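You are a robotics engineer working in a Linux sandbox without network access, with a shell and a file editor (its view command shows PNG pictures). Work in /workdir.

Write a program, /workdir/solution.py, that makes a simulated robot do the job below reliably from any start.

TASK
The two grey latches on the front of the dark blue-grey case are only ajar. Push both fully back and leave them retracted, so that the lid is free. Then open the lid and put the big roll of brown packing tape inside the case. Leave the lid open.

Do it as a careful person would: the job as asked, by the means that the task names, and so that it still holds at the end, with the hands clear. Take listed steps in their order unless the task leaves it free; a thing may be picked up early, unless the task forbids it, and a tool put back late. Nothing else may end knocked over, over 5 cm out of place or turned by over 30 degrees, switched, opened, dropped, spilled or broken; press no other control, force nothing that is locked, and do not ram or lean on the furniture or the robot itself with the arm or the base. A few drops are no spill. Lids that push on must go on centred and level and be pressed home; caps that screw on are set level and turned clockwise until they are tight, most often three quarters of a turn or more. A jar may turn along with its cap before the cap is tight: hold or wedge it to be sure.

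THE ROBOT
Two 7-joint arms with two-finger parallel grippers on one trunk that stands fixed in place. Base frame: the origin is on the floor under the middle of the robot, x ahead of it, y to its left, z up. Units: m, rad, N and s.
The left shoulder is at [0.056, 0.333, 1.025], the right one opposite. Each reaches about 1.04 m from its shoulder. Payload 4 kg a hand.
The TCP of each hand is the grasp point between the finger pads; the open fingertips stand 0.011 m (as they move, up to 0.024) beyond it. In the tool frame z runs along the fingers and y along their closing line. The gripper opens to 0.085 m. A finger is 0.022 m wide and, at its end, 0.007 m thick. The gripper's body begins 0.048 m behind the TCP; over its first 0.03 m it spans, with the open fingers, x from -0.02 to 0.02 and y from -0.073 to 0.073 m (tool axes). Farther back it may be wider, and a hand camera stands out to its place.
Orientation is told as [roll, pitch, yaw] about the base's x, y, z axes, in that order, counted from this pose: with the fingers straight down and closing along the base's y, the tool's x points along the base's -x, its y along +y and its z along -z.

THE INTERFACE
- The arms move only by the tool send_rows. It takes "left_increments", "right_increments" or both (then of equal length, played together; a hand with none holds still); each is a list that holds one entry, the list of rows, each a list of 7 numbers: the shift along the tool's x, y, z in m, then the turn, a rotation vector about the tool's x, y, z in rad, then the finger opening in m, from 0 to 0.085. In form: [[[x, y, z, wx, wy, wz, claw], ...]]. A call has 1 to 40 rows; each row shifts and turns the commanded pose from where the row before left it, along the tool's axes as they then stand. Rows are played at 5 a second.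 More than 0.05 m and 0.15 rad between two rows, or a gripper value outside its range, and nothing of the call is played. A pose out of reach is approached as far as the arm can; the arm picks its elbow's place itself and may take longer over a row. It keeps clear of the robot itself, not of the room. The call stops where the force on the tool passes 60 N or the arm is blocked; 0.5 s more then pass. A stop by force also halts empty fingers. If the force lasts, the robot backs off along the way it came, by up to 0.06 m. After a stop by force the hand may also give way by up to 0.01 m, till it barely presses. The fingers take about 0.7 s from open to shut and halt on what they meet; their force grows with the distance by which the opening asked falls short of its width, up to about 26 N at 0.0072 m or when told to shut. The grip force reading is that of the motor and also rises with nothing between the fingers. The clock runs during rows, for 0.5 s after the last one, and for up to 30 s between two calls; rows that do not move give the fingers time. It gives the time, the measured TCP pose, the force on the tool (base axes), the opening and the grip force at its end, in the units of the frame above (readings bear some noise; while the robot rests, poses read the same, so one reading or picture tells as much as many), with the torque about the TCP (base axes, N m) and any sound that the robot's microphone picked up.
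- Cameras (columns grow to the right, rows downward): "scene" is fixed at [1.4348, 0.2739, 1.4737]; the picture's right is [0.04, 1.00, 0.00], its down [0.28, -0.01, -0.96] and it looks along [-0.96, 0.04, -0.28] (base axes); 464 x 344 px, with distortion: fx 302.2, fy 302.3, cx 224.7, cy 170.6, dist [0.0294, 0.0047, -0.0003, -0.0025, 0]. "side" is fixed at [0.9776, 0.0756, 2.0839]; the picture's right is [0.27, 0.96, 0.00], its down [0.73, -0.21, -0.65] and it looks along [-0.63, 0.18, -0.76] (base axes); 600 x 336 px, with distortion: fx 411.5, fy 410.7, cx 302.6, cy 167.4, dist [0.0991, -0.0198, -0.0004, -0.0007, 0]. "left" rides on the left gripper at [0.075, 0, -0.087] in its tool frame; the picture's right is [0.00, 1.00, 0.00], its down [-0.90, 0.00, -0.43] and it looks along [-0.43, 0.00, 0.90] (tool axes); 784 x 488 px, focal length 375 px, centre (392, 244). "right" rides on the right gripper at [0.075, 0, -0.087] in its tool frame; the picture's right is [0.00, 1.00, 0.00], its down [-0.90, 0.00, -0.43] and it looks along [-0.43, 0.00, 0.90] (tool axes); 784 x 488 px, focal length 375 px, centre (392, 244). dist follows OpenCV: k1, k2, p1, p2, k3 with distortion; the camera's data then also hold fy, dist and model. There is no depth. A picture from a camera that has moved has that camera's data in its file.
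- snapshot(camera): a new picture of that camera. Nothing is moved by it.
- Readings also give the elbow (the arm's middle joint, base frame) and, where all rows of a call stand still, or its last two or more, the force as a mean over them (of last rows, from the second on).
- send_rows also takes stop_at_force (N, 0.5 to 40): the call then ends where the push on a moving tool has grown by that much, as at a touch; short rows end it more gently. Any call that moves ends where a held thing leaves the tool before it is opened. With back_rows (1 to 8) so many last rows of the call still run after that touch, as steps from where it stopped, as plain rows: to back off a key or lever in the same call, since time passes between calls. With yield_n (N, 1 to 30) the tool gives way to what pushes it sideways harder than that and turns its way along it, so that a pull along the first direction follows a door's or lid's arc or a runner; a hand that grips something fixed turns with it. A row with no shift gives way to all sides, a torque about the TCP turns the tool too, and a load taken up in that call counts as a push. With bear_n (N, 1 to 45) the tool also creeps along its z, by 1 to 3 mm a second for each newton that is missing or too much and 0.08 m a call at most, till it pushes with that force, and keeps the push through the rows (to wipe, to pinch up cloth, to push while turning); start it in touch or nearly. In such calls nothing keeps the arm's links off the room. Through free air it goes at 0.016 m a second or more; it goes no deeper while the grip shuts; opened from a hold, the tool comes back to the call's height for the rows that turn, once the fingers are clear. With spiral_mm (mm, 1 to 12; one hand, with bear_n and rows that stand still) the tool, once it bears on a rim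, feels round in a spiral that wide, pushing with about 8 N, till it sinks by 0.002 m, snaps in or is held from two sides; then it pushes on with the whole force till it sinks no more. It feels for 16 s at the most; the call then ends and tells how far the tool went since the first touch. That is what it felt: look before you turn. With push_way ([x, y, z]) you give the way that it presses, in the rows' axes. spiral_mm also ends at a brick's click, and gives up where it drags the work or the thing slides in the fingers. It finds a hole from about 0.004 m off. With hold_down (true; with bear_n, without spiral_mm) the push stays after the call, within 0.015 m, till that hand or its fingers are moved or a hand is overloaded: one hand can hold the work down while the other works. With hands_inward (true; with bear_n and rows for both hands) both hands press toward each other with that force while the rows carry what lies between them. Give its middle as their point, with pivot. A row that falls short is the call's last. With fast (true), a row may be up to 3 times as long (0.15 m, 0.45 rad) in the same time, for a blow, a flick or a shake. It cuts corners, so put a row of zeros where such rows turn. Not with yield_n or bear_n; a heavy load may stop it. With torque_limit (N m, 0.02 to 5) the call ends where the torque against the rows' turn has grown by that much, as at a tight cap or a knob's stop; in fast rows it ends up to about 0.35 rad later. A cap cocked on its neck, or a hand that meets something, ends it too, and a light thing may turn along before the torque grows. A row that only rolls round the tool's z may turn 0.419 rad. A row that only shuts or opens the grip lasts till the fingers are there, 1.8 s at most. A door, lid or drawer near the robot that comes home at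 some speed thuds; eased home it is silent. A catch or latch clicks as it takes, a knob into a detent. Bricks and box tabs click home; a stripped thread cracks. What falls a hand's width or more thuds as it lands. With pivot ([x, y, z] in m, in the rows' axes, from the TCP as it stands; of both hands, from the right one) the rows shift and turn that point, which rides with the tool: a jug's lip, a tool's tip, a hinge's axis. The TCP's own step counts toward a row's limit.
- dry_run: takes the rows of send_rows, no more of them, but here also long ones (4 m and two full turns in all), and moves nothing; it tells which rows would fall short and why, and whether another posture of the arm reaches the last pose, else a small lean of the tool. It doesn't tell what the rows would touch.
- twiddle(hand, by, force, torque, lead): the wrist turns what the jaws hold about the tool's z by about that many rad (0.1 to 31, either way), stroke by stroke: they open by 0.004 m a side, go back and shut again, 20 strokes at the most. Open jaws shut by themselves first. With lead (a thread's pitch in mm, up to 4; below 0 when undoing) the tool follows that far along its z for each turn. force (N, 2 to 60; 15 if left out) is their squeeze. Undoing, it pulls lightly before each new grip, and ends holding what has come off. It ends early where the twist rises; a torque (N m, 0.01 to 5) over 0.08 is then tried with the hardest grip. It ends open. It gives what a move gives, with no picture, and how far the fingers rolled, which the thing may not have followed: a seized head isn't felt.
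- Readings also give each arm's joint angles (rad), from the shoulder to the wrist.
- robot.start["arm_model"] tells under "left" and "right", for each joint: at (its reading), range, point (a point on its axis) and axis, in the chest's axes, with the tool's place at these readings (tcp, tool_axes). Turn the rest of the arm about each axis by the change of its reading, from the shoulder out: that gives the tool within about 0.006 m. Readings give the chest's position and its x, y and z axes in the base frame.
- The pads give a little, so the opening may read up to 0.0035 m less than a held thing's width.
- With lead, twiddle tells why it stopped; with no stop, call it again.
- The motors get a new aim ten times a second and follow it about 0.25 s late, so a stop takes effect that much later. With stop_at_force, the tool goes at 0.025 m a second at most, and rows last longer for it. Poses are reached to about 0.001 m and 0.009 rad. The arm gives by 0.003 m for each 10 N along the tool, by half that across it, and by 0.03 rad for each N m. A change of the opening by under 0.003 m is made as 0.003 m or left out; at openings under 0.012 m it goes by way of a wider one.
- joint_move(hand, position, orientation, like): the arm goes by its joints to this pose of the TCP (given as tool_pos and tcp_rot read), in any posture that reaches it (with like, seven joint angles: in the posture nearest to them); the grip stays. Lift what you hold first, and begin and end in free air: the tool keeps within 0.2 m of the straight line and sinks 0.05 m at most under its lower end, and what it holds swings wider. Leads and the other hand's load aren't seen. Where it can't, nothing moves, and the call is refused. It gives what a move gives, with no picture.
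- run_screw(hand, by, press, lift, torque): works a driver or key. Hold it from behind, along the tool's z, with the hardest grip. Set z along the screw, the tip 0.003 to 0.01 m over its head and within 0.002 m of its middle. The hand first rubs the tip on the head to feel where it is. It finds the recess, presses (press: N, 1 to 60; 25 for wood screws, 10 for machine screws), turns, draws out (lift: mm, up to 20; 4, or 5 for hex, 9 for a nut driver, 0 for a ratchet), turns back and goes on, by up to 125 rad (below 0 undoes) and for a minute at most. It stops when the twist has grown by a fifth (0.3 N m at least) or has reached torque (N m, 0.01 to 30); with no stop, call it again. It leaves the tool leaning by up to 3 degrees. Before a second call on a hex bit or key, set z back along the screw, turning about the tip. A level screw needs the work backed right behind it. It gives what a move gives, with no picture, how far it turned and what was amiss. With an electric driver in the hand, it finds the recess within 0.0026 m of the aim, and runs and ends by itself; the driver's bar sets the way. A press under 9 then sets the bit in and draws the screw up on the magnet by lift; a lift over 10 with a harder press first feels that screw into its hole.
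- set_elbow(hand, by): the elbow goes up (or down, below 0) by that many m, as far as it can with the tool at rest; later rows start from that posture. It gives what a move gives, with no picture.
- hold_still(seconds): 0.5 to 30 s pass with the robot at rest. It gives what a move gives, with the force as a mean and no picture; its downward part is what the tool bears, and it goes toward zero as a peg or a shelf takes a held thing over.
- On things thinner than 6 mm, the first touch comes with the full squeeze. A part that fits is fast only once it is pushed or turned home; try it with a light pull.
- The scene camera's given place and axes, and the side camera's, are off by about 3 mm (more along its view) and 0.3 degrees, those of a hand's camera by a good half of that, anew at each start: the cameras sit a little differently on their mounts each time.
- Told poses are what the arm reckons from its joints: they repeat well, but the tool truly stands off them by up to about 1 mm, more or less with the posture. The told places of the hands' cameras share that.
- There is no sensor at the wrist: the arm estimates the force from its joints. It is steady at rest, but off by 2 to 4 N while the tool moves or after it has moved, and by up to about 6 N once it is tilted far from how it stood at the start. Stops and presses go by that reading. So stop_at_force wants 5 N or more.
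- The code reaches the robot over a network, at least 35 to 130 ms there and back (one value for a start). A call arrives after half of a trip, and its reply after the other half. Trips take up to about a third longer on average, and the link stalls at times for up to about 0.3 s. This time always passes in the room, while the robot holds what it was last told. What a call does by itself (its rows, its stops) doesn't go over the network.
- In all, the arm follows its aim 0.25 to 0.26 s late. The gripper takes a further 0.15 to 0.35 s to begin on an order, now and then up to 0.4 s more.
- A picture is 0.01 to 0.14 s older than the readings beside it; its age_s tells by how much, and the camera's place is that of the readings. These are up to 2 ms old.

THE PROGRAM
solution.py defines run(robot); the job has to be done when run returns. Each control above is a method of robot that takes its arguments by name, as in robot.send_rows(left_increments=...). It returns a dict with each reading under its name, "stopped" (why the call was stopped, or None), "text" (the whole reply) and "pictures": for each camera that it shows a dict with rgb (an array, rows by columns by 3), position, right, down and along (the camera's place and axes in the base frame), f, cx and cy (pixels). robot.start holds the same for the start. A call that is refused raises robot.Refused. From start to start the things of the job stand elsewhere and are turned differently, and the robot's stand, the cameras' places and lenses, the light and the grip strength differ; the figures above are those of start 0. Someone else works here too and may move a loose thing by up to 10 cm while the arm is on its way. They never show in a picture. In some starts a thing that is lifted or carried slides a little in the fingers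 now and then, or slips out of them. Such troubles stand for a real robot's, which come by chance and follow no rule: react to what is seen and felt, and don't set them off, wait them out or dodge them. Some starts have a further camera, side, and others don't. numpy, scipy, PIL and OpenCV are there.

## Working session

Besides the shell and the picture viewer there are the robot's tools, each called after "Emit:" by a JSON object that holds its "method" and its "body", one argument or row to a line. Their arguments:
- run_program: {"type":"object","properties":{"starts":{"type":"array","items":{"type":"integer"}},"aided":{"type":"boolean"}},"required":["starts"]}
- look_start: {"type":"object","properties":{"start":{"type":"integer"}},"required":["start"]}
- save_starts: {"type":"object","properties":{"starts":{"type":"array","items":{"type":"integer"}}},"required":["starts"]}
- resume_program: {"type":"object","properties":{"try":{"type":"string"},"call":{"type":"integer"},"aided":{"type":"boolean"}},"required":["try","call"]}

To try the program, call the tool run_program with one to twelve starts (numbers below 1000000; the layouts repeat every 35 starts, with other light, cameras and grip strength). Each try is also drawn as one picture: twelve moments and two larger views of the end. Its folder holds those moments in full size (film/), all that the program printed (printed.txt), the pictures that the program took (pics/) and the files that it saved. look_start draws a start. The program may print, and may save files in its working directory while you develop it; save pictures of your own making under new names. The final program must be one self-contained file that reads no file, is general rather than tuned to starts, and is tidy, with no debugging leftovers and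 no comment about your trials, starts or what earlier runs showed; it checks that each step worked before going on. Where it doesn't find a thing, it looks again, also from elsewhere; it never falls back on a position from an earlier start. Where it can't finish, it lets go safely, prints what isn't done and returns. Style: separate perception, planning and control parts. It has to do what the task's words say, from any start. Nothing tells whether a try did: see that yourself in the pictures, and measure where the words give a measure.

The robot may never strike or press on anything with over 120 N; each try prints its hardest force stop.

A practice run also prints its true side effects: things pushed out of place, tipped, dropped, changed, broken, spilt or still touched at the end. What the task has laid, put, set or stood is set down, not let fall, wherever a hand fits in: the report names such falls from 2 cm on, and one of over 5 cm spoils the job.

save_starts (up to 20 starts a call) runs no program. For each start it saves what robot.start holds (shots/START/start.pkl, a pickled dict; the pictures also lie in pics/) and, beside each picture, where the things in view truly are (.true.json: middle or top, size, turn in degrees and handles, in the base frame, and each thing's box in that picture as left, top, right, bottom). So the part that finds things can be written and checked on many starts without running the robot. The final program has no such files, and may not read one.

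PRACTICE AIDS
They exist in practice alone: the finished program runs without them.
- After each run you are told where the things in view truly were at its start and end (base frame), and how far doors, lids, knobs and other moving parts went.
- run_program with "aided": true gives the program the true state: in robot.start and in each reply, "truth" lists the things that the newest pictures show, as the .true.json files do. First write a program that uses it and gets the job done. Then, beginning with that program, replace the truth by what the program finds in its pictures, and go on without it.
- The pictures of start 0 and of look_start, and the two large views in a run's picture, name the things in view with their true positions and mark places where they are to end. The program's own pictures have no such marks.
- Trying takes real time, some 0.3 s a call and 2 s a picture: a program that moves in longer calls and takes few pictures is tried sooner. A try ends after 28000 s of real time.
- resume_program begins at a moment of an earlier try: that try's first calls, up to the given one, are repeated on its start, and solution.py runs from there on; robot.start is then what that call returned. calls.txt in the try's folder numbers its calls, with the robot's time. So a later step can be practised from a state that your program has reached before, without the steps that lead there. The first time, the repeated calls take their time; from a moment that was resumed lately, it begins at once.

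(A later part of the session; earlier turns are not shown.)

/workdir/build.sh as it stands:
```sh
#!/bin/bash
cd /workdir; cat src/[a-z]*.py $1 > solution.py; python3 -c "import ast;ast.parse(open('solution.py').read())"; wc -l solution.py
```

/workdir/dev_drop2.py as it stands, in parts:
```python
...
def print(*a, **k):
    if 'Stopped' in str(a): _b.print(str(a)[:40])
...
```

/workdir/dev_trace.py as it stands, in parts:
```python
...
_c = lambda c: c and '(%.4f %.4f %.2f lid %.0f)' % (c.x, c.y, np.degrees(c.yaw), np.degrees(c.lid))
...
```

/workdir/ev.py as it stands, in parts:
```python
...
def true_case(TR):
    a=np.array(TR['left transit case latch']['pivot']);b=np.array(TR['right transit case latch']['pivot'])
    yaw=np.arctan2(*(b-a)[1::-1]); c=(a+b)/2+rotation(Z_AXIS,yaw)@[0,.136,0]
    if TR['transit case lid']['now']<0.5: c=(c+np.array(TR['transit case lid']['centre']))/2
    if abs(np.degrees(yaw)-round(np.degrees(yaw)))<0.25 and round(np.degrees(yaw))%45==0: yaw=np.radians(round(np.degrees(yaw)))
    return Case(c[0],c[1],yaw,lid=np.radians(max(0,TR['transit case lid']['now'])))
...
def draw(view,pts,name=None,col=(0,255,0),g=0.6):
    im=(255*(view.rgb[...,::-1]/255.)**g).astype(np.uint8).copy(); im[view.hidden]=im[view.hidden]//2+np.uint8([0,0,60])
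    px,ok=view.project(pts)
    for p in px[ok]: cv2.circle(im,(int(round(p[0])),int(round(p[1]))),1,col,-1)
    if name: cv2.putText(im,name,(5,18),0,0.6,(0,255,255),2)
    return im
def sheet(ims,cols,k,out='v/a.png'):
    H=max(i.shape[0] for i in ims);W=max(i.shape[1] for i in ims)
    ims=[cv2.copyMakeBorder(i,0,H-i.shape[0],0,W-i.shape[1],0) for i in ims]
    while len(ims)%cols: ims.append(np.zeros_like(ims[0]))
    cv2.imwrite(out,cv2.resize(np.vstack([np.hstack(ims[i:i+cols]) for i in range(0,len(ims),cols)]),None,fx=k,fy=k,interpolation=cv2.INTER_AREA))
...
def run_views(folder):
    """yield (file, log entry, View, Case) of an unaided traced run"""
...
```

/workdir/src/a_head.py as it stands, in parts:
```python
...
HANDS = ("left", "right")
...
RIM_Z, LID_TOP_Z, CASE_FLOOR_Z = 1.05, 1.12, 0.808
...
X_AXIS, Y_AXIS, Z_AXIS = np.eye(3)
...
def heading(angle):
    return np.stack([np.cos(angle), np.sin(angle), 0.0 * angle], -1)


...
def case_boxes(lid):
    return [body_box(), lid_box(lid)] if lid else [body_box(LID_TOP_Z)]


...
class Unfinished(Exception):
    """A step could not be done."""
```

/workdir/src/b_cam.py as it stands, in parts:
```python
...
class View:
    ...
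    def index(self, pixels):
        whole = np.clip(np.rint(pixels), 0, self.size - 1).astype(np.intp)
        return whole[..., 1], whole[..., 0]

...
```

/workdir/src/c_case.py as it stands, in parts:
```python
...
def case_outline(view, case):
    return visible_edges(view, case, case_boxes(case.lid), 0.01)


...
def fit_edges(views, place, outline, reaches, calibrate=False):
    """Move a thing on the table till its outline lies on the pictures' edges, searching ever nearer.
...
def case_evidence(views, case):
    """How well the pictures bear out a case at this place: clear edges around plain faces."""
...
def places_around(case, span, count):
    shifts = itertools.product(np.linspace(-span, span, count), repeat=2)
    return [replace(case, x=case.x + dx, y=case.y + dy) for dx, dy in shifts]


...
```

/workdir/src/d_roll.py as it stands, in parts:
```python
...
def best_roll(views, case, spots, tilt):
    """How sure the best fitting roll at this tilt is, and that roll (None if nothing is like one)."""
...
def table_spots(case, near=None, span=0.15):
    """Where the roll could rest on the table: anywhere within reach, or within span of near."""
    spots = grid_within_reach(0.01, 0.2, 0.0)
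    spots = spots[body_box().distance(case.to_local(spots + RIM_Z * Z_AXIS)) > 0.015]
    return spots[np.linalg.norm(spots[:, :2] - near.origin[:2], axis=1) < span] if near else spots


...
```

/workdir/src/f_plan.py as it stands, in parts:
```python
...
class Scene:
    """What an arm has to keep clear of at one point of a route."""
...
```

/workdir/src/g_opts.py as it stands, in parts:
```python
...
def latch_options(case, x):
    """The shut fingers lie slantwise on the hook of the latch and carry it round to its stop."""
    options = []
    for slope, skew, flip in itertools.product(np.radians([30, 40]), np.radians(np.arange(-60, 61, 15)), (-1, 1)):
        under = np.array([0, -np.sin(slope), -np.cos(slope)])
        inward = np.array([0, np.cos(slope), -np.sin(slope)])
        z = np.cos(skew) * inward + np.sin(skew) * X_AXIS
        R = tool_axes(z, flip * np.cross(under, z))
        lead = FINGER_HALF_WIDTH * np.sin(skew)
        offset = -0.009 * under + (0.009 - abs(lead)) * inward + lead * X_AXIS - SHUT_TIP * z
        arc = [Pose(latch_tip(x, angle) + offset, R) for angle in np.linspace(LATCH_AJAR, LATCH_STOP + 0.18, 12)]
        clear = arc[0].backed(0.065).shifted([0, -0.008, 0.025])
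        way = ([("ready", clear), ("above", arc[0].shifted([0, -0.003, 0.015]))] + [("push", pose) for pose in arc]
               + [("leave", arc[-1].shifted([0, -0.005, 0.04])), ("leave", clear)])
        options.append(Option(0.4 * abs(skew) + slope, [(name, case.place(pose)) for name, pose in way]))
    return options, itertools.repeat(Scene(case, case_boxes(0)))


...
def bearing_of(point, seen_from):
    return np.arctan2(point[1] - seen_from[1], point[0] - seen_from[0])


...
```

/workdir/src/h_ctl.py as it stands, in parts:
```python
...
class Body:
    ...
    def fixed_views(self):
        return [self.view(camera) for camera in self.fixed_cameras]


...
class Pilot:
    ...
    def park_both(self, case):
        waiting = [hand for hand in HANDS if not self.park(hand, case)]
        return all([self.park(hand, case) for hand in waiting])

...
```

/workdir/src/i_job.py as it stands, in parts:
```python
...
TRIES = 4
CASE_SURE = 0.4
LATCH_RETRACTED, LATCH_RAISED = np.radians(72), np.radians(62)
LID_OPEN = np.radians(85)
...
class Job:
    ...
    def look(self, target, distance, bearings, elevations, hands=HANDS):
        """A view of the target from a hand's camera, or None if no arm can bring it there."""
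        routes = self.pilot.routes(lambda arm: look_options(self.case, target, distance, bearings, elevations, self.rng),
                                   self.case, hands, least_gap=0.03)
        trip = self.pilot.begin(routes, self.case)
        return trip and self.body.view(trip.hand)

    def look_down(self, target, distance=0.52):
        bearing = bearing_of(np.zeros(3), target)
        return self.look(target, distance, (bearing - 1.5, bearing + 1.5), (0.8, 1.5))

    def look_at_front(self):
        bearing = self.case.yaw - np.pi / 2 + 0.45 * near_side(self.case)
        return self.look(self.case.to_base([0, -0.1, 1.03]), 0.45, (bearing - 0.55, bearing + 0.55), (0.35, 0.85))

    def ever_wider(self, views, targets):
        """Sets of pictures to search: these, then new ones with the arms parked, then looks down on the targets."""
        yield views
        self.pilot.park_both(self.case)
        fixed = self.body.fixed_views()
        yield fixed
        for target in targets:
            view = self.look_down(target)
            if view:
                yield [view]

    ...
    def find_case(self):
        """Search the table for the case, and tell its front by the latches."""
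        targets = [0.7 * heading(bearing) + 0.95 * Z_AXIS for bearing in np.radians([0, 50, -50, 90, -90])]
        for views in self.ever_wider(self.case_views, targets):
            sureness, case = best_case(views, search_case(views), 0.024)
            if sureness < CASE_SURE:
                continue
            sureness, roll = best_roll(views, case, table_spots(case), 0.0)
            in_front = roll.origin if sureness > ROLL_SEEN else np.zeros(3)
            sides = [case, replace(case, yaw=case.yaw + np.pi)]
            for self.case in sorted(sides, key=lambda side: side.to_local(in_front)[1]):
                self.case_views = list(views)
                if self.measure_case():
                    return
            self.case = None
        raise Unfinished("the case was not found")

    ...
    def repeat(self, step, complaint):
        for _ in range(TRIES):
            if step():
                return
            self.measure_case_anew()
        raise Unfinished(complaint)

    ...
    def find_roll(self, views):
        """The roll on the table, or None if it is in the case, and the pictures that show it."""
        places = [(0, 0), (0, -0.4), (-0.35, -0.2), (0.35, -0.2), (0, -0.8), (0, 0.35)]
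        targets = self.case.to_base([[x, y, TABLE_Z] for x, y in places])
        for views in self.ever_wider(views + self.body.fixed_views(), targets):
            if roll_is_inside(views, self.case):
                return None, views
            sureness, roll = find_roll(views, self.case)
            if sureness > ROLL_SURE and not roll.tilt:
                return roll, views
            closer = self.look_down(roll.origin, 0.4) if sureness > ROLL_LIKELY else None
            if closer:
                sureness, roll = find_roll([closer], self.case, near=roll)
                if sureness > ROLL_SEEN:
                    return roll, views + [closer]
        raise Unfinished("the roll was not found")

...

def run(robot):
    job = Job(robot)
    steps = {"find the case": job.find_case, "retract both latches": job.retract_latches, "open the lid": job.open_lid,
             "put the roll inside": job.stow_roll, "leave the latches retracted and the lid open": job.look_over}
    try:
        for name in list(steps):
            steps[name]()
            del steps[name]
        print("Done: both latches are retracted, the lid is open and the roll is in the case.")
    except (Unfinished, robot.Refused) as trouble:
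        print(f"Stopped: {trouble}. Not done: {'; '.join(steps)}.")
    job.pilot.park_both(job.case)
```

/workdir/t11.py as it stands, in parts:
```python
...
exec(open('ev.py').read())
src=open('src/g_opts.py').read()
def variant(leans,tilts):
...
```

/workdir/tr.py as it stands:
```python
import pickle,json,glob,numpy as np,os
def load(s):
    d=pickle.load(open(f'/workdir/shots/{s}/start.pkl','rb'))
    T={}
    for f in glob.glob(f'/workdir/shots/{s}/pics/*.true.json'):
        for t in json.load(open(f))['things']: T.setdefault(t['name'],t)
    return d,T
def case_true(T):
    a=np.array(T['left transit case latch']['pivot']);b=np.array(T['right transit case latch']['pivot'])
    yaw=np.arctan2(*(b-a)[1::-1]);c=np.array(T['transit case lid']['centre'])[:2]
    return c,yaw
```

Emit:
{"method": "run_program", "body": {
  "starts": [176,178,181,183,187,193,197,199,201,202,207,208]
}}

```text
start 176: the program ran to its end; ended at 170 s after 75 calls; force stops 0; side effects: none; picture: runs/035_start176/film.png
truly, at the start (base frame, m): left transit case latch middle [0.555, -0.091, 1.035], turned to 25.0 degrees (shut 0.0, open 80.0); right transit case latch middle [0.729, -0.284, 1.035], turned to 25.0 degrees (shut 0.0, open 80.0); transit case lid middle [0.755, -0.086, 1.102], turned to -0.0 degrees (shut 0.0, open 105.0); packing tape roll middle [0.431, -0.476, 0.824], turned 97.0 degrees; transit case middle [0.75, -0.091, 0.925], turned -48.0 degrees
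truly, at the end (base frame, m): left transit case latch middle [0.553, -0.093, 1.016], turned to 80.0 degrees (shut 0.0, open 80.0); right transit case latch middle [0.727, -0.287, 1.016], turned to 80.0 degrees (shut 0.0, open 80.0); transit case lid middle [0.92, 0.062, 1.168], turned to 105.0 degrees (shut 0.0, open 105.0); packing tape roll middle [0.738, -0.03, 0.832], turned 143.0 degrees; transit case middle [0.75, -0.09, 0.925], turned -48.0 degrees
truly, parts that move: left transit case latch turns from 0 (shut) to 80 (open) degrees: 25 at the start, 25 to 80 on the way, 80 at the end; right transit case latch turns from 0 (shut) to 80 (open) degrees: 25 at the start, 25 to 80 on the way, 80 at the end; transit case lid turns from 0 (shut) to 105 (open) degrees: -0 at the start, -0 to 105 on the way, 105 at the end
roll (array([ 0.429, -0.475,  0.824]), 0, 0)
t105 65 r 2.31 0.95 pick True w 0.0215 t16 l0
 ev 0.82 lid 105  t145 to lower True place 10 err [1. 0. 3.] F [-2.7, -1.5, 0.0] w 0.021  []
 set 1 roll None

start 178: the program ran to its end; ended at 175 s after 85 calls; force stops 0; side effects: none; picture: runs/035_start178/film.png
truly, at the start (base frame, m): left transit case latch middle [0.568, -0.296, 1.035], turned to 25.0 degrees (shut 0.0, open 80.0); right transit case latch middle [0.756, -0.476, 1.035], turned to 25.0 degrees (shut 0.0, open 80.0); transit case lid middle [0.767, -0.276, 1.102], turned to -0.0 degrees (shut 0.0, open 105.0); packing tape roll middle [0.326, -0.474, 0.824], turned 83.0 degrees; transit case middle [0.763, -0.281, 0.925], turned -44.0 degrees; insulating tape middle [0.561, -0.561, 0.809], turned -45.0 degrees
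truly, at the end (base frame, m): left transit case latch middle [0.566, -0.299, 1.016], turned to 80.0 degrees (shut 0.0, open 80.0); right transit case latch middle [0.754, -0.479, 1.016], turned to 80.0 degrees (shut 0.0, open 80.0); transit case lid middle [0.92, -0.116, 1.168], turned to 105.0 degrees (shut 0.0, open 105.0); packing tape roll middle [0.757, -0.247, 0.832], turned 100.0 degrees; transit case middle [0.763, -0.281, 0.925], turned -44.0 degrees
truly, parts that move: left transit case latch turns from 0 (shut) to 80 (open) degrees: 25 at the start, 25 to 80 on the way, 80 at the end; right transit case latch turns from 0 (shut) to 80 (open) degrees: 25 at the start, 25 to 80 on the way, 80 at the end; transit case lid turns from 0 (shut) to 105 (open) degrees: -0 at the start, -0 to 105 on the way, 105 at the end
roll (array([ 0.326, -0.473,  0.824]), 0, 0)
t100 83 r 1.97 0.07 pick False w 0.0524 t0 l0
roll (array([ 0.356, -0.518,  0.824]), 0, 0)
t123 110 r 1.80 0.58 pick True w 0.0201 t8 l0
 ev 0.78 lid 105  t156 to lower False place 9.5 err [0. 0. 0.] F [-1.5, -0.6, -0.7] w 0.000 stopped in row 11 (right hand): the held thing lef []
roll None

start 181: the program ran to its end; ended at 180 s after 83 calls; force stops 0; side effects: none; picture: runs/035_start181/film.png
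truly, at the start (base frame, m): left transit case latch middle [0.644, 0.242, 1.035], turned to 25.0 degrees (shut 0.0, open 80.0); right transit case latch middle [0.903, 0.234, 1.035], turned to 25.0 degrees (shut 0.0, open 80.0); transit case lid middle [0.778, 0.39, 1.102], turned to -0.0 degrees (shut 0.0, open 105.0); packing tape roll middle [0.651, -0.14, 0.824], turned -50.0 degrees; transit case middle [0.778, 0.384, 0.925], turned -2.0 degrees
truly, at the end (base frame, m): left transit case latch middle [0.643, 0.238, 1.016], turned to 80.0 degrees (shut 0.0, open 80.0); right transit case latch middle [0.903, 0.231, 1.016], turned to 80.0 degrees (shut 0.0, open 80.0); transit case lid middle [0.784, 0.612, 1.168], turned to 105.0 degrees (shut 0.0, open 105.0); packing tape roll middle [0.81, 0.411, 0.832], turned -26.0 degrees; transit case middle [0.778, 0.384, 0.925], turned -2.0 degrees
truly, parts that move: left transit case latch turns from 0 (shut) to 80 (open) degrees: 25 at the start, 25 to 80 on the way, 80 at the end; right transit case latch turns from 0 (shut) to 80 (open) degrees: 25 at the start, 25 to 80 on the way, 80 at the end; transit case lid turns from 0 (shut) to 105 (open) degrees: -0 at the start, -0 to 105 on the way, 105 at the end
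roll (array([ 0.649, -0.138,  0.824]), 0, 0)
t110 90 l 1.81 0.86 pick True w 0.0213 t16 l0
 ev 0.81 lid 105 set 1 roll None

start 183: the program ran to its end; ended at 233 s after 109 calls; force stops 0; side effects: none; picture: runs/035_start183/film.png
truly, at the start (base frame, m): left transit case latch middle [0.655, 0.198, 1.035], turned to 25.0 degrees (shut 0.0, open 80.0); right transit case latch middle [0.915, 0.204, 1.035], turned to 25.0 degrees (shut 0.0, open 80.0); transit case lid middle [0.781, 0.353, 1.102], turned to -0.0 degrees (shut 0.0, open 105.0); packing tape roll middle [0.732, -0.2, 0.824], turned 26.0 degrees; transit case middle [0.781, 0.347, 0.925], turned 1.0 degrees
truly, at the end (base frame, m): left transit case latch middle [0.655, 0.194, 1.016], turned to 80.0 degrees (shut 0.0, open 80.0); right transit case latch middle [0.915, 0.201, 1.016], turned to 80.0 degrees (shut 0.0, open 80.0); transit case lid middle [0.775, 0.575, 1.168], turned to 105.0 degrees (shut 0.0, open 105.0); packing tape roll middle [0.836, 0.353, 0.832], turned 31.0 degrees; transit case middle [0.781, 0.347, 0.925], turned 1.0 degrees
truly, parts that move: left transit case latch turns from 0 (shut) to 80 (open) degrees: 25 at the start, 25 to 80 on the way, 80 at the end; right transit case latch turns from 0 (shut) to 80 (open) degrees: 25 at the start, 25 to 80 on the way, 80 at the end; transit case lid turns from 0 (shut) to 105 (open) degrees: -0 at the start, -0 to 105 on the way, 105 at the end
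roll (array([ 0.73 , -0.199,  0.824]), 1, 0)
t110 0 [] t110 465 r 1.04 0.82 pick True w 0.0216 t16 l0
 ev 0.82 lid 105 set 1 roll (array([0.688, 0.07 , 0.824]), 0, 0)
t160 91 l 1.59 1.15 pick True w 0.0221 t24 l0
 ev 0.79 lid 105 set 2 roll None

start 187: the program ran to its end; ended at 156 s after 73 calls; force stops 0; side effects: none; picture: runs/035_start187/film.png
truly, at the start (base frame, m): left transit case latch middle [0.547, -0.284, 1.035], turned to 25.0 degrees (shut 0.0, open 80.0); right transit case latch middle [0.705, -0.491, 1.035], turned to 25.0 degrees (shut 0.0, open 80.0); transit case lid middle [0.747, -0.295, 1.102], turned to -0.0 degrees (shut 0.0, open 105.0); packing tape roll middle [0.286, -0.54, 0.824], turned -119.0 degrees; transit case middle [0.741, -0.299, 0.925], turned -53.0 degrees; insulating tape middle [0.437, -0.578, 0.809], turned -45.0 degrees
truly, at the end (base frame, m): left transit case latch middle [0.544, -0.286, 1.016], turned to 80.0 degrees (shut 0.0, open 80.0); right transit case latch middle [0.702, -0.493, 1.016], turned to 80.0 degrees (shut 0.0, open 80.0); transit case lid middle [0.923, -0.161, 1.168], turned to 105.0 degrees (shut 0.0, open 105.0); packing tape roll middle [0.745, -0.293, 0.832], turned -144.0 degrees; transit case middle [0.741, -0.299, 0.925], turned -53.0 degrees
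truly, parts that move: left transit case latch turns from 0 (shut) to 80 (open) degrees: 25 at the start, 25 to 80 on the way, 80 at the end; right transit case latch turns from 0 (shut) to 80 (open) degrees: 25 at the start, 25 to 80 on the way, 80 at the end; transit case lid turns from 0 (shut) to 105 (open) degrees: -0 at the start, -0 to 105 on the way, 105 at the end
roll (array([ 0.285, -0.538,  0.824]), 0, 0)
t89 119 r 1.94 0.32 pick True w 0.0208 t8 l0
 ev 0.77 lid 105 set 1 roll None

start 193: the program ran to its end; ended at 221 s after 96 calls; force stops 0; side effects: none; picture: runs/035_start193/film.png
truly, at the start (base frame, m): left transit case latch middle [0.57, -0.059, 1.035], turned to 25.0 degrees (shut 0.0, open 80.0); right transit case latch middle [0.83, -0.066, 1.035], turned to 25.0 degrees (shut 0.0, open 80.0); transit case lid middle [0.704, 0.089, 1.102], turned to -0.0 degrees (shut 0.0, open 105.0); packing tape roll middle [0.904, -0.244, 0.824], turned -74.0 degrees; transit case middle [0.704, 0.083, 0.925], turned -2.0 degrees; parts bin middle [0.7, 0.4, 0.9], turned 90.0 degrees; parts carton middle [0.73, 0.4, 0.874], turned 91.0 degrees; parts carton middle [0.73, 0.322, 0.862], turned 90.0 degrees
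truly, at the end (base frame, m): left transit case latch middle [0.57, -0.063, 1.016], turned to 80.0 degrees (shut 0.0, open 80.0); right transit case latch middle [0.83, -0.07, 1.016], turned to 80.0 degrees (shut 0.0, open 80.0); transit case lid middle [0.71, 0.311, 1.168], turned to 105.0 degrees (shut 0.0, open 105.0); packing tape roll middle [0.731, 0.111, 0.832], turned -21.0 degrees; transit case middle [0.704, 0.083, 0.925], turned -2.0 degrees
truly, parts that move: left transit case latch turns from 0 (shut) to 80 (open) degrees: 25 at the start, 25 to 80 on the way, 80 at the end; right transit case latch turns from 0 (shut) to 80 (open) degrees: 25 at the start, 25 to 80 on the way, 80 at the end; transit case lid turns from 0 (shut) to 105 (open) degrees: -0 at the start, -0 to 105 on the way, 105 at the end
roll (array([ 0.903, -0.244,  0.824]), 0, 0)
t112 0 [] t112 247 r 1.60 1.33 pick True w 0.0228 t32 l0
 ev 0.78 lid 105 set 1 roll (array([ 0.795, -0.194,  0.824]), -5, 0)
t163 40 r 2.16 1.16 pick True w 0.0221 t24 l0
 ev 0.76 lid 105 set -0 roll None

start 197: the program ran to its end; ended at 150 s after 73 calls; force stops 0; side effects: none; picture: runs/035_start197/film.png
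truly, at the start (base frame, m): left transit case latch middle [0.555, -0.221, 1.035], turned to 25.0 degrees (shut 0.0, open 80.0); right transit case latch middle [0.729, -0.414, 1.035], turned to 25.0 degrees (shut 0.0, open 80.0); transit case lid middle [0.754, -0.216, 1.102], turned to -0.0 degrees (shut 0.0, open 105.0); packing tape roll middle [0.31, -0.507, 0.824], turned 101.0 degrees; transit case middle [0.75, -0.22, 0.925], turned -48.0 degrees
truly, at the end (base frame, m): left transit case latch middle [0.552, -0.224, 1.016], turned to 80.0 degrees (shut 0.0, open 80.0); right transit case latch middle [0.727, -0.416, 1.016], turned to 80.0 degrees (shut 0.0, open 80.0); transit case lid middle [0.918, -0.067, 1.168], turned to 105.0 degrees (shut 0.0, open 105.0); transit case middle [0.75, -0.22, 0.925], turned -48.0 degrees
truly, parts that move: left transit case latch turns from 0 (shut) to 80 (open) degrees: 25 at the start, 25 to 80 on the way, 80 at the end; right transit case latch turns from 0 (shut) to 80 (open) degrees: 25 at the start, 25 to 80 on the way, 80 at the end; transit case lid turns from 0 (shut) to 105 (open) degrees: -0 at the start, -0 to 105 on the way, 105 at the end
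roll (array([ 0.308, -0.507,  0.824]), 0, 0)
t90 87 r 2.45 0.37 pick True w 0.0208 t0 l0
 ev 0.79 lid 105  t130 to lower True place 10 err [ 1. -4. -0.] F [-2.4, -0.5, -3.8] w 0.021  []
 set 0 roll None

start 199: the program ran to its end; ended at 195 s after 95 calls; force stops 0; side effects: none; picture: runs/035_start199/film.png
truly, at the start (base frame, m): left transit case latch middle [0.612, -0.177, 1.035], turned to 25.0 degrees (shut 0.0, open 80.0); right transit case latch middle [0.811, -0.344, 1.035], turned to 25.0 degrees (shut 0.0, open 80.0); transit case lid middle [0.809, -0.144, 1.102], turned to -0.0 degrees (shut 0.0, open 105.0); packing tape roll middle [0.504, -0.4, 0.824], turned 166.0 degrees; transit case middle [0.805, -0.149, 0.925], turned -40.0 degrees; insulating tape middle [0.559, -0.559, 0.809], turned -45.0 degrees
truly, at the end (base frame, m): left transit case latch middle [0.609, -0.18, 1.016], turned to 80.0 degrees (shut 0.0, open 80.0); right transit case latch middle [0.808, -0.347, 1.016], turned to 80.0 degrees (shut 0.0, open 80.0); transit case lid middle [0.952, 0.025, 1.168], turned to 105.0 degrees (shut 0.0, open 105.0); packing tape roll middle [0.771, -0.056, 0.832], turned -162.0 degrees; transit case middle [0.805, -0.149, 0.925], turned -40.0 degrees
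truly, parts that move: left transit case latch turns from 0 (shut) to 80 (open) degrees: 25 at the start, 25 to 80 on the way, 80 at the end; right transit case latch turns from 0 (shut) to 80 (open) degrees: 25 at the start, 25 to 80 on the way, 80 at the end; transit case lid turns from 0 (shut) to 105 (open) degrees: -0 at the start, -0 to 105 on the way, 105 at the end
roll (array([ 0.501, -0.4  ,  0.824]), 1, 0)
t97 37 r 2.64 1.09 t97 779 r 0.17 0.07 pick True w 0.0189 t0 l0
 ev 0.83 lid 105 set 1 roll (array([ 0.625, -0.361,  0.824]), 0, 0)
t139 26 r 2.64 2.25 pick True w 0.0212 t16 l20
 ev 0.82 lid 105 set 0 roll None

start 201: the program ran to its end; ended at 283 s after 119 calls; force stops 0; side effects: none; picture: runs/035_start201/film.png
truly, at the start (base frame, m): left transit case latch middle [0.647, 0.182, 1.035], turned to 25.0 degrees (shut 0.0, open 80.0); right transit case latch middle [0.907, 0.182, 1.035], turned to 25.0 degrees (shut 0.0, open 80.0); transit case lid middle [0.777, 0.334, 1.102], turned to -0.0 degrees (shut 0.0, open 105.0); packing tape roll middle [0.908, 0.079, 0.824], turned -163.0 degrees; transit case middle [0.777, 0.327, 0.925], turned 0.0 degrees
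truly, at the end (base frame, m): left transit case latch middle [0.647, 0.179, 1.016], turned to 80.0 degrees (shut 0.0, open 80.0); right transit case latch middle [0.907, 0.179, 1.016], turned to 80.0 degrees (shut 0.0, open 80.0); transit case lid middle [0.777, 0.556, 1.168], turned to 105.0 degrees (shut 0.0, open 105.0); packing tape roll middle [0.778, 0.376, 0.832], turned -121.0 degrees; transit case middle [0.777, 0.328, 0.925], turned 0.0 degrees
truly, parts that move: left transit case latch turns from 0 (shut) to 80 (open) degrees: 25 at the start, 25 to 80 on the way, 80 at the end; right transit case latch turns from 0 (shut) to 80 (open) degrees: 25 at the start, 25 to 80 on the way, 80 at the end; transit case lid turns from 0 (shut) to 105 (open) degrees: -0 at the start, -0 to 105 on the way, 105 at the end
roll (array([0.91 , 0.082, 0.824]), 0, 0)
t115 0 [] t115 50 l 2.73 1.68 pick False w 0.0524 t48 l0
roll (array([0.959, 0.013, 0.824]), 0, 0)
t146 0 [] t146 17 r 3.38 2.08 pick True w 0.0228 t56 l0
 ev 0.80 lid 105 set 1 roll (array([0.827, 0.059, 0.824]), -6, 0)
t204 22 l 3.45 2.58 pick True w 0.0220 t24 l20
 ev 0.80 lid 105 set 0 roll None

start 202: the program ran to its end; ended at 210 s after 97 calls; force stops 0; side effects: none; picture: runs/035_start202/film.png
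truly, at the start (base frame, m): left transit case latch middle [0.595, -0.04, 1.035], turned to 25.0 degrees (shut 0.0, open 80.0); right transit case latch middle [0.855, -0.04, 1.035], turned to 25.0 degrees (shut 0.0, open 80.0); transit case lid middle [0.725, 0.112, 1.102], turned to -0.0 degrees (shut 0.0, open 105.0); packing tape roll middle [0.729, -0.396, 0.824], turned 178.0 degrees; transit case middle [0.725, 0.105, 0.925], turned 0.0 degrees
truly, at the end (base frame, m): left transit case latch middle [0.595, -0.043, 1.016], turned to 80.0 degrees (shut 0.0, open 80.0); right transit case latch middle [0.855, -0.043, 1.016], turned to 80.0 degrees (shut 0.0, open 80.0); transit case lid middle [0.725, 0.334, 1.168], turned to 105.0 degrees (shut 0.0, open 105.0); packing tape roll middle [0.701, 0.156, 0.832], turned -119.0 degrees; transit case middle [0.725, 0.106, 0.925], turned 0.0 degrees
truly, parts that move: left transit case latch turns from 0 (shut) to 80 (open) degrees: 25 at the start, 25 to 80 on the way, 80 at the end; right transit case latch turns from 0 (shut) to 80 (open) degrees: 25 at the start, 25 to 80 on the way, 80 at the end; transit case lid turns from 0 (shut) to 105 (open) degrees: -0 at the start, -0 to 105 on the way, 105 at the end
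roll (array([ 0.731, -0.396,  0.824]), 0, 0)
t99 9 r 3.00 1.66 t99 577 r 0.45 0.32 pick True w 0.0212 t8 l0
 ev 0.78 lid 105 set -1 roll (array([ 0.676, -0.167,  0.824]), 0, 0)
t146 20 r 2.33 1.21 pick True w 0.0224 t24 l0
 ev 0.80 lid 105 set 2 roll None

start 207: the program ran to its end; ended at 180 s after 78 calls; force stops 0; side effects: none; picture: runs/035_start207/film.png
truly, at the start (base frame, m): left transit case latch middle [0.595, -0.058, 1.035], turned to 25.0 degrees (shut 0.0, open 80.0); right transit case latch middle [0.855, -0.058, 1.035], turned to 25.0 degrees (shut 0.0, open 80.0); transit case lid middle [0.725, 0.094, 1.102], turned to -0.0 degrees (shut 0.0, open 105.0); packing tape roll middle [0.613, -0.147, 0.824], turned 15.0 degrees; transit case middle [0.725, 0.087, 0.925], turned 0.0 degrees; parts bin middle [0.7, 0.4, 0.9], turned 90.0 degrees; parts carton middle [0.73, 0.4, 0.874], turned 91.0 degrees; parts carton middle [0.73, 0.322, 0.862], turned 90.0 degrees
truly, at the end (base frame, m): left transit case latch middle [0.595, -0.061, 1.016], turned to 80.0 degrees (shut 0.0, open 80.0); right transit case latch middle [0.855, -0.061, 1.016], turned to 80.0 degrees (shut 0.0, open 80.0); transit case lid middle [0.724, 0.316, 1.168], turned to 105.0 degrees (shut 0.0, open 105.0); packing tape roll middle [0.726, 0.123, 0.832], turned 46.0 degrees; transit case middle [0.725, 0.088, 0.925], turned 0.0 degrees
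truly, parts that move: left transit case latch turns from 0 (shut) to 80 (open) degrees: 25 at the start, 25 to 80 on the way, 80 at the end; right transit case latch turns from 0 (shut) to 80 (open) degrees: 25 at the start, 25 to 80 on the way, 80 at the end; transit case lid turns from 0 (shut) to 105 (open) degrees: -0 at the start, -0 to 105 on the way, 105 at the end
roll (array([ 0.613, -0.144,  0.824]), -1, 0)
t102 22 r 2.75 1.62 pick True w 0.0212 t24 l10
 ev 0.74 lid 105  t154 to lower True place 10 err [-0.  1.  3.] F [-2.0, -0.3, 1.3] w 0.021  []
  t154 to set False place 10.5 err [0. 0. 0.] F [-0.8, -0.3, 1.6] w 0.000 stopped in row 1 (right hand): the held thing left []
roll None

start 208: the program ran to its end; ended at 229 s after 102 calls; force stops 0; side effects: none; picture: runs/035_start208/film.png
truly, at the start (base frame, m): left transit case latch middle [0.595, 0.137, 1.035], turned to 25.0 degrees (shut 0.0, open 80.0); right transit case latch middle [0.855, 0.137, 1.035], turned to 25.0 degrees (shut 0.0, open 80.0); transit case lid middle [0.725, 0.289, 1.102], turned to -0.0 degrees (shut 0.0, open 105.0); packing tape roll middle [0.649, -0.265, 0.824], turned 62.0 degrees; transit case middle [0.725, 0.282, 0.925], turned 0.0 degrees
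truly, at the end (base frame, m): left transit case latch middle [0.595, 0.134, 1.016], turned to 80.0 degrees (shut 0.0, open 80.0); right transit case latch middle [0.855, 0.134, 1.016], turned to 80.0 degrees (shut 0.0, open 80.0); transit case lid middle [0.725, 0.511, 1.168], turned to 105.0 degrees (shut 0.0, open 105.0); packing tape roll middle [0.726, 0.311, 0.832], turned 139.0 degrees; transit case middle [0.725, 0.283, 0.925], turned 0.0 degrees
truly, parts that move: left transit case latch turns from 0 (shut) to 80 (open) degrees: 25 at the start, 25 to 80 on the way, 80 at the end; right transit case latch turns from 0 (shut) to 80 (open) degrees: 25 at the start, 25 to 80 on the way, 80 at the end; transit case lid turns from 0 (shut) to 105 (open) degrees: -0 at the start, -0 to 105 on the way, 105 at the end
roll (array([ 0.649, -0.266,  0.824]), 0, 0)
t112 7 l 2.90 1.17 t112 625 r 0.23 0.11 pick True w 0.0208 t0 l0
 ev 0.78 lid 105 set 0 roll (array([0.625, 0.008, 0.824]), 0, 0)
t160 160 l 1.40 0.75 pick True w 0.0216 t16 l0
 ev 0.75 lid 105 set -0 roll None
```

```bash
cd /workdir && ls runs/035_start197/pics | grep png | tail -8; python3 - <<'E'
import cv2,glob,numpy as np
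f=sorted(glob.glob('/workdir/runs/035_start197/pics/*.png'))[-6:]
ims=[cv2.resize(cv2.imread(x),(392,244)) for x in f]
ims=[(255*(i/255.)**0.7).astype(np.uint8) for i in ims]
cv2.imwrite('/workdir/v/a.png',np.vstack([np.hstack(ims[:3]),np.hstack(ims[3:])]))
E
```

```text
071_scene.png
072_side.png
078_right.png
080_scene.png
081_side.png
085_right.png
086_scene.png
087_side.png
```

View /workdir/v/a.png

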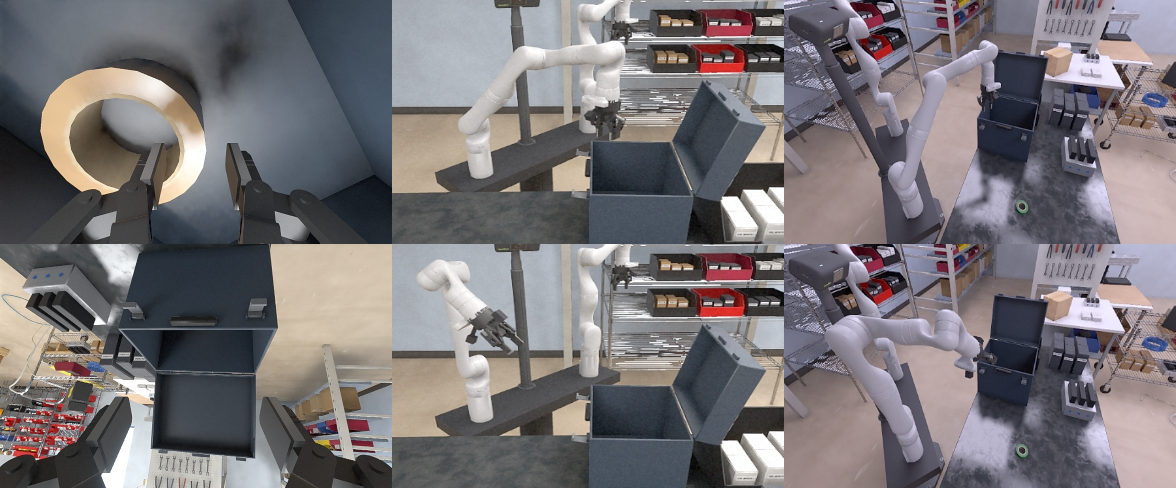

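```bash
cd /workdir && python3 - <<'E'
p='src/g_opts.py'; s=open(p).read()
s=s.replace("itertools.repeat(Scene(case, case_boxes(0)))","itertools.repeat(Scene(case, case_boxes(case.lid)))")
open(p,'w').write(s)
p='src/i_job.py'; s=open(p).read()
s=s.replace('def run(robot):\n','def run(robot):\n    """Do the steps in their order. Each checks its own result, and lets go and draws back before it gives up."""\n')
open(p,'w').write(s)
E
cat > dev_blind.py <<'E'


# ---- dev: the first two searches find nothing; stop after the first latch
_sc = search_case; _N = [0]
def search_case(views, count=8):
    _N[0] += 1
    return [] if _N[0] <= 2 else _sc(views, count)
_bc = best_case
def best_case(*a):
    r = _bc(*a); print('best %.2f' % r[0], _c(r[1]), end=' '); return r
def _stop(j): raise Unfinished('dev')
Job.open_lid = _stop
E
./build.sh "dev_trace.py dev_blind.py"
```

```text
1609 solution.py
```

Emit:
{"method": "run_program", "body": {
  "starts": [0,6,14,21],
  "aided": true
}}

```text
start 0: the program ran to its end; ended at 81 s after 45 calls; force stops 0; side effects: none; picture: runs/036_start0/film.png
truly, at the start (base frame, m): left transit case latch middle [0.227, 0.685, 1.035], turned to 25.0 degrees (shut 0.0, open 80.0); right transit case latch middle [0.411, 0.869, 1.035], turned to 25.0 degrees (shut 0.0, open 80.0); transit case lid middle [0.211, 0.885, 1.102], turned to -0.0 degrees (shut 0.0, open 105.0); packing tape roll middle [0.503, 0.471, 0.824], turned -1.0 degrees; transit case middle [0.216, 0.88, 0.925], turned 45.0 degrees
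truly, at the end (base frame, m): left transit case latch middle [0.229, 0.683, 1.016], turned to 80.0 degrees (shut 0.0, open 80.0); right transit case latch middle [0.413, 0.867, 1.016], turned to 80.0 degrees (shut 0.0, open 80.0); transit case lid middle [0.211, 0.885, 1.102], turned to -0.0 degrees (shut 0.0, open 105.0); packing tape roll middle [0.503, 0.471, 0.824], turned -1.0 degrees; transit case middle [0.216, 0.88, 0.925], turned 45.0 degrees
truly, parts that move: left transit case latch turns from 0 (shut) to 80 (open) degrees: 25 at the start, 25 to 80 on the way, 80 at the end; right transit case latch turns from 0 (shut) to 80 (open) degrees: 25 at the start, 25 to 80 on the way, 80 at the end; transit case lid turns from 0 (shut) to 105 (open) degrees: -0 at the start, -0 to -0 on the way, -0 at the end
best 0.00 None best 0.00 None t10 149 r 0.24 0.09 best 0.00 None t16 150 r 0.21 0.10 best 0.14 (0.2206 0.6793 138.64 lid 0) t21 130 r 0.36 0.20 best 0.00 None t28 27 l 1.46 0.42 best 0.64 (0.2137 0.8845 44.94 lid 0) t36 372 l 0.26 0.08    L-0.13 25: 0.95 (0.55)measure True (0.2116 0.8842 45.03 lid 0)
t42 63 l 0.75 0.63  ev 0.64 lid 0   L-0.13 25: 1.02 (0.61)   L-0.13 80: 0.88 (0.55)latch True (0.2115 0.8836 45.07 lid 0)
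t58 51 l 0.86 0.63  ev 0.68 lid 0   L+0.13 25: 0.96 (0.63)   L+0.13 75: 0.91 (0.50)latch True (0.2116 0.8839 45.06 lid 0)
Stopped: dev. Not done: open the lid; put the roll inside; leave the latches retracted and the lid open.
cpu 7

start 6: the program ran to its end; ended at 65 s after 28 calls; force stops 0; side effects: none; picture: runs/036_start6/film.png
truly, at the start (base frame, m): left transit case latch middle [0.644, 0.242, 1.035], turned to 25.0 degrees (shut 0.0, open 80.0); right transit case latch middle [0.903, 0.234, 1.035], turned to 25.0 degrees (shut 0.0, open 80.0); transit case lid middle [0.778, 0.39, 1.102], turned to -0.0 degrees (shut 0.0, open 105.0); packing tape roll middle [0.651, -0.14, 0.824], turned -50.0 degrees; transit case middle [0.778, 0.384, 0.925], turned -2.0 degrees
truly, at the end (base frame, m): left transit case latch middle [0.644, 0.242, 1.035], turned to 25.0 degrees (shut 0.0, open 80.0); right transit case latch middle [0.903, 0.234, 1.035], turned to 25.0 degrees (shut 0.0, open 80.0); transit case lid middle [0.778, 0.39, 1.102], turned to -0.0 degrees (shut 0.0, open 105.0); packing tape roll middle [0.651, -0.14, 0.824], turned -50.0 degrees; transit case middle [0.778, 0.384, 0.925], turned -2.0 degrees
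truly, parts that move: left transit case latch turns from 0 (shut) to 80 (open) degrees: 25 at the start, 25 to 25 on the way, 25 at the end; right transit case latch turns from 0 (shut) to 80 (open) degrees: 25 at the start, 25 to 25 on the way, 25 at the end; transit case lid turns from 0 (shut) to 105 (open) degrees: -0 at the start, -0 to -0 on the way, -0 at the end
best 0.00 None best 0.00 None t8 134 l 0.40 0.09 best 0.36 (0.7276 0.3933 177.06 lid 0) t18 171 l 0.17 0.04 best 0.20 (0.6629 0.3276 82.49 lid 0) t22 103 l 0.27 0.13 best 0.23 (0.6804 -0.2312 -0.23 lid 0) t29 26 l 1.64 0.08 best -0.31 (0.0360 0.3337 59.75 lid 0) t42 40 r 0.70 0.37 best -0.09 (0.2203 -1.1440 90.84 lid 0) Stopped: the case was not found. Not done: find the case; retract both latches; open the lid; put the roll inside; leave the latches retracted and the lid open.
cpu 5

start 14: the program ran to its end; ended at 53 s after 26 calls; force stops 0; side effects: none; picture: runs/036_start14/film.png
truly, at the start (base frame, m): left transit case latch middle [0.259, -0.647, 1.035], turned to 25.0 degrees (shut 0.0, open 80.0); right transit case latch middle [0.227, -0.905, 1.035], turned to 25.0 degrees (shut 0.0, open 80.0); transit case lid middle [0.394, -0.795, 1.102], turned to -0.0 degrees (shut 0.0, open 105.0); packing tape roll middle [0.068, -0.708, 0.824], turned 135.0 degrees; transit case middle [0.388, -0.794, 0.925], turned -97.0 degrees
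truly, at the end (base frame, m): left transit case latch middle [0.259, -0.647, 1.035], turned to 25.0 degrees (shut 0.0, open 80.0); right transit case latch middle [0.227, -0.905, 1.035], turned to 25.0 degrees (shut 0.0, open 80.0); transit case lid middle [0.394, -0.795, 1.102], turned to -0.0 degrees (shut 0.0, open 105.0); packing tape roll middle [0.068, -0.708, 0.824], turned 135.0 degrees; transit case middle [0.388, -0.794, 0.925], turned -97.0 degrees
truly, parts that move: left transit case latch turns from 0 (shut) to 80 (open) degrees: 25 at the start, 25 to 25 on the way, 25 at the end; right transit case latch turns from 0 (shut) to 80 (open) degrees: 25 at the start, 25 to 25 on the way, 25 at the end; transit case lid turns from 0 (shut) to 105 (open) degrees: -0 at the start, -0 to -0 on the way, -0 at the end
best 0.00 None best 0.00 None t11 147 r 0.24 0.09 best 0.00 None t18 151 r 0.21 0.10 best 0.00 None t23 132 r 0.36 0.20 best 0.11 (0.3258 -0.7467 3.53 lid 0) t29 33 l 0.72 0.32 best 0.33 (0.2918 1.1212 88.41 lid 0) t38 31 r 1.73 0.82 best 0.40 (0.3929 -0.7932 82.98 lid 0) Stopped: the case was not found. Not done: find the case; retract both latches; open the lid; put the roll inside; leave the latches retracted and the lid open.
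cpu 4

start 21: the program ran to its end; ended at 84 s after 40 calls; force stops 0; side effects: none; picture: runs/036_start21/film.png
truly, at the start (base frame, m): left transit case latch middle [0.534, -0.378, 1.035], turned to 25.0 degrees (shut 0.0, open 80.0); right transit case latch middle [0.718, -0.562, 1.035], turned to 25.0 degrees (shut 0.0, open 80.0); transit case lid middle [0.733, -0.363, 1.102], turned to -0.0 degrees (shut 0.0, open 105.0); packing tape roll middle [0.621, -0.614, 0.824], turned 76.0 degrees; transit case middle [0.729, -0.367, 0.925], turned -45.0 degrees
truly, at the end (base frame, m): left transit case latch middle [0.531, -0.381, 1.016], turned to 80.0 degrees (shut 0.0, open 80.0); right transit case latch middle [0.715, -0.565, 1.016], turned to 80.0 degrees (shut 0.0, open 80.0); transit case lid middle [0.733, -0.363, 1.102], turned to -0.0 degrees (shut 0.0, open 105.0); packing tape roll middle [0.621, -0.614, 0.824], turned 76.0 degrees; transit case middle [0.729, -0.367, 0.925], turned -45.0 degrees
truly, parts that move: left transit case latch turns from 0 (shut) to 80 (open) degrees: 25 at the start, 25 to 80 on the way, 80 at the end; right transit case latch turns from 0 (shut) to 80 (open) degrees: 25 at the start, 25 to 80 on the way, 80 at the end; transit case lid turns from 0 (shut) to 105 (open) degrees: -0 at the start, -0 to -0 on the way, -0 at the end
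best 0.00 None best 0.00 None t10 145 l 0.27 0.09 best 0.21 (0.5549 -0.2290 44.76 lid 0) t19 166 l 0.16 0.04 best -0.32 (0.1833 0.3524 29.18 lid 0) t24 105 l 0.27 0.13 best 0.46 (0.7395 -0.3604 134.90 lid 0) t32 393 r 0.11 0.04    L-0.13 20: 0.76 (0.34)measure True (0.7369 -0.3606 314.90 lid 0)
t43 86 r 0.82 0.52  ev 0.71 lid 0   L-0.13 25: 0.78 (0.36)   L-0.13 80: 0.74 (0.26)latch True (0.7352 -0.3629 314.90 lid 0)
t64 73 r 0.68 0.52  ev 0.72 lid 0   L+0.13 25: 0.75 (0.32)   L+0.13 75: 0.76 (0.24)latch True (0.7348 -0.3629 314.84 lid 0)
Stopped: dev. Not done: open the lid; put the roll inside; leave the latches retracted and the lid open.
cpu 6
```

```bash
cd /workdir && cat > w7.py <<'E'
exec(open('ev.py').read())
ims=[]
for s in (0,6,14,21):
    T=load(s)[1]; tc=true_case(T)
    for f,e,v,c in run_views(f'runs/036_start{s}'):
        if 'find_case' in e['by'] and 'measure_case' not in e['by'] and e['cam'] in HANDS:
            pts=case_outline(v,tc)[0]
            if len(pts)<25: continue
            ev=case_evidence([v],fit_edges([v],tc,case_outline,(0.006,0.003)))
            ims.append(draw(v,pts,'%d n%d ev %.2f'%(s,len(pts),ev)))
sheet(ims,4,0.42)
E
python3 w7.py; cat w6.py
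```

```text
exec(open('ev.py').read())
noside=sys.argv[1]=='noside'; res=[]
for d in sorted(glob.glob('shots/*/start.pkl')):
    s=int(d.split('/')[1]); st,T=load(s); body=Body(Fake(st)); tc=true_case(T)
    views=[body.view(c,p) for c,p in st['pictures'].items() if not(noside and c=='side')]
    sure,case=best_case(views,search_case(views),0.024)
    err=np.linalg.norm(case.origin-tc.origin) if case else 9
    fixed=[v for v,c in zip(views,[c for c in st['pictures'] if not(noside and c=='side')]) if c not in HANDS]
    rs,roll=best_roll(fixed,tc,table_spots(tc),0.0)
    rerr=np.linalg.norm(roll.origin-T['packing tape roll']['centre']) if roll else 9
    res.append((s,sure,err,rs,rerr))
    if sure<0.5 or err>0.012 or rs<0.78 or rerr>0.012: print('%d (L%d) case %.2f %.3f roll %.2f %.3f'%(s,s%35,sure,err,rs,rerr),flush=True)
A=np.array(res); np.set_printoptions(precision=3); print(len(A),np.percentile(A[:,1:],[5,50,95],axis=0))
```

View /workdir/v/a.png

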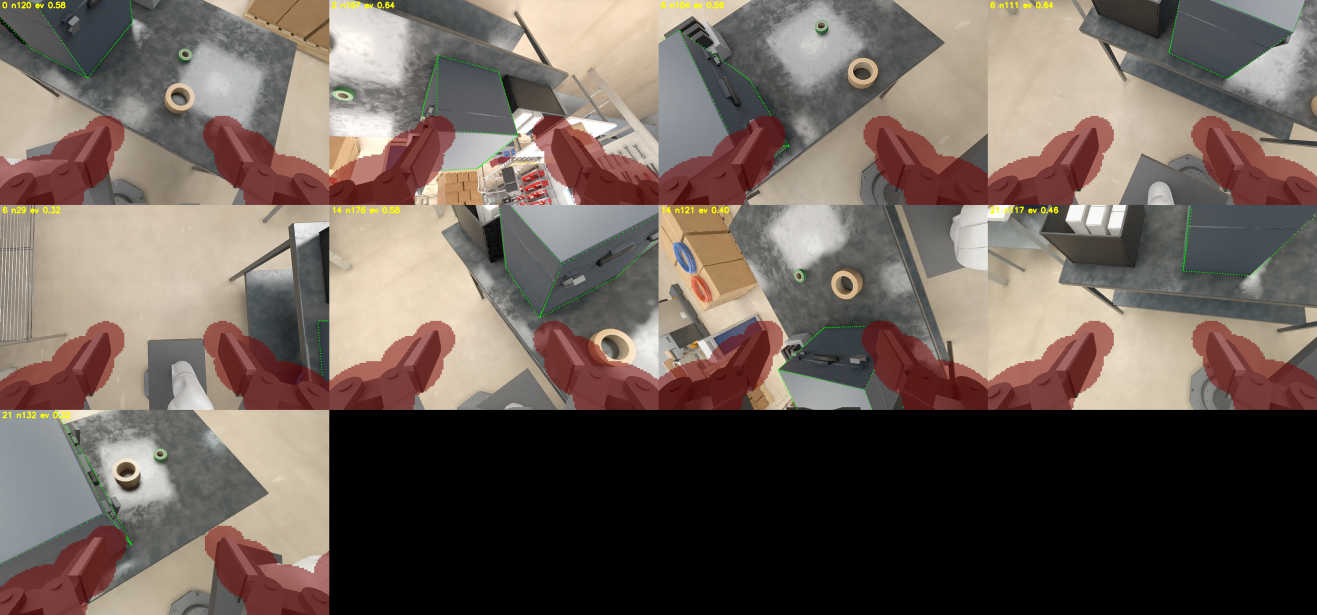

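```bash
cd /workdir && python3 - <<'E'
p='src/i_job.py'; s=open(p).read()
a=s.index('    def look_down('); b=s.index('    def look_at_front(')
s=s[:a]+'''    def look_down(self, target, distance=0.52):
        bearing = bearing_of(np.zeros(3), target)
        return self.look(target, distance, (bearing - 1.5, bearing + 1.5), (0.8, 1.5))

    def look_across(self, target):
        bearing = bearing_of(np.zeros(3), target)
        return self.look(target, 0.65, (bearing - 0.9, bearing + 0.9), (0.45, 0.95))

'''+s[b:]
a=s.index('    def ever_wider('); b=s.index('            sureness, roll = best_roll(views, case, table_spots(case), 0.0)')
s=s[:a]+'''    def ever_wider(self, views, look, targets):
        """Sets of pictures to search: these, then new ones with the arms parked, then a look at each of the targets."""
        yield views
        self.pilot.park_both(self.case)
        yield self.body.fixed_views()
        yield from ([view] for view in map(look, targets) if view)

    # ---- the case

    def find_case(self):
        """Search the table for the case, and tell its front by the latches."""
        targets = [0.85 * heading(bearing) + RIM_Z * Z_AXIS for bearing in np.radians([0, 35, -35, 70, -70, 105, -105])]
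        for views in self.ever_wider(self.case_views, self.look_across, targets):
            sureness, case = best_case(views, search_case(views), 0.024)
            closer = self.look_across(case.origin + RIM_Z * Z_AXIS) if CASE_LIKELY < sureness < CASE_SURE else None
            if closer:
                views = views + [closer]
                sureness, case = best_case(views, places_around(case, 0.03, 3) + search_case(views), 0.024)
            if sureness < CASE_SURE:
                continue
'''+s[b:]
s=s.replace("self.ever_wider(views + self.body.fixed_views(), targets)","self.ever_wider(views + self.body.fixed_views(), self.look_down, targets)")
s=s.replace("CASE_SURE = 0.4\n","CASE_LIKELY, CASE_SURE = 0.2, 0.4\n")
open(p,'w').write(s)
p='dev_blind.py'; s=open(p).read()
s=s.replace("Job.open_lid = _stop","Job.retract_latches = _stop")
open(p,'w').write(s)
E
./build.sh "dev_trace.py dev_blind.py"
```

```text
1613 solution.py
```

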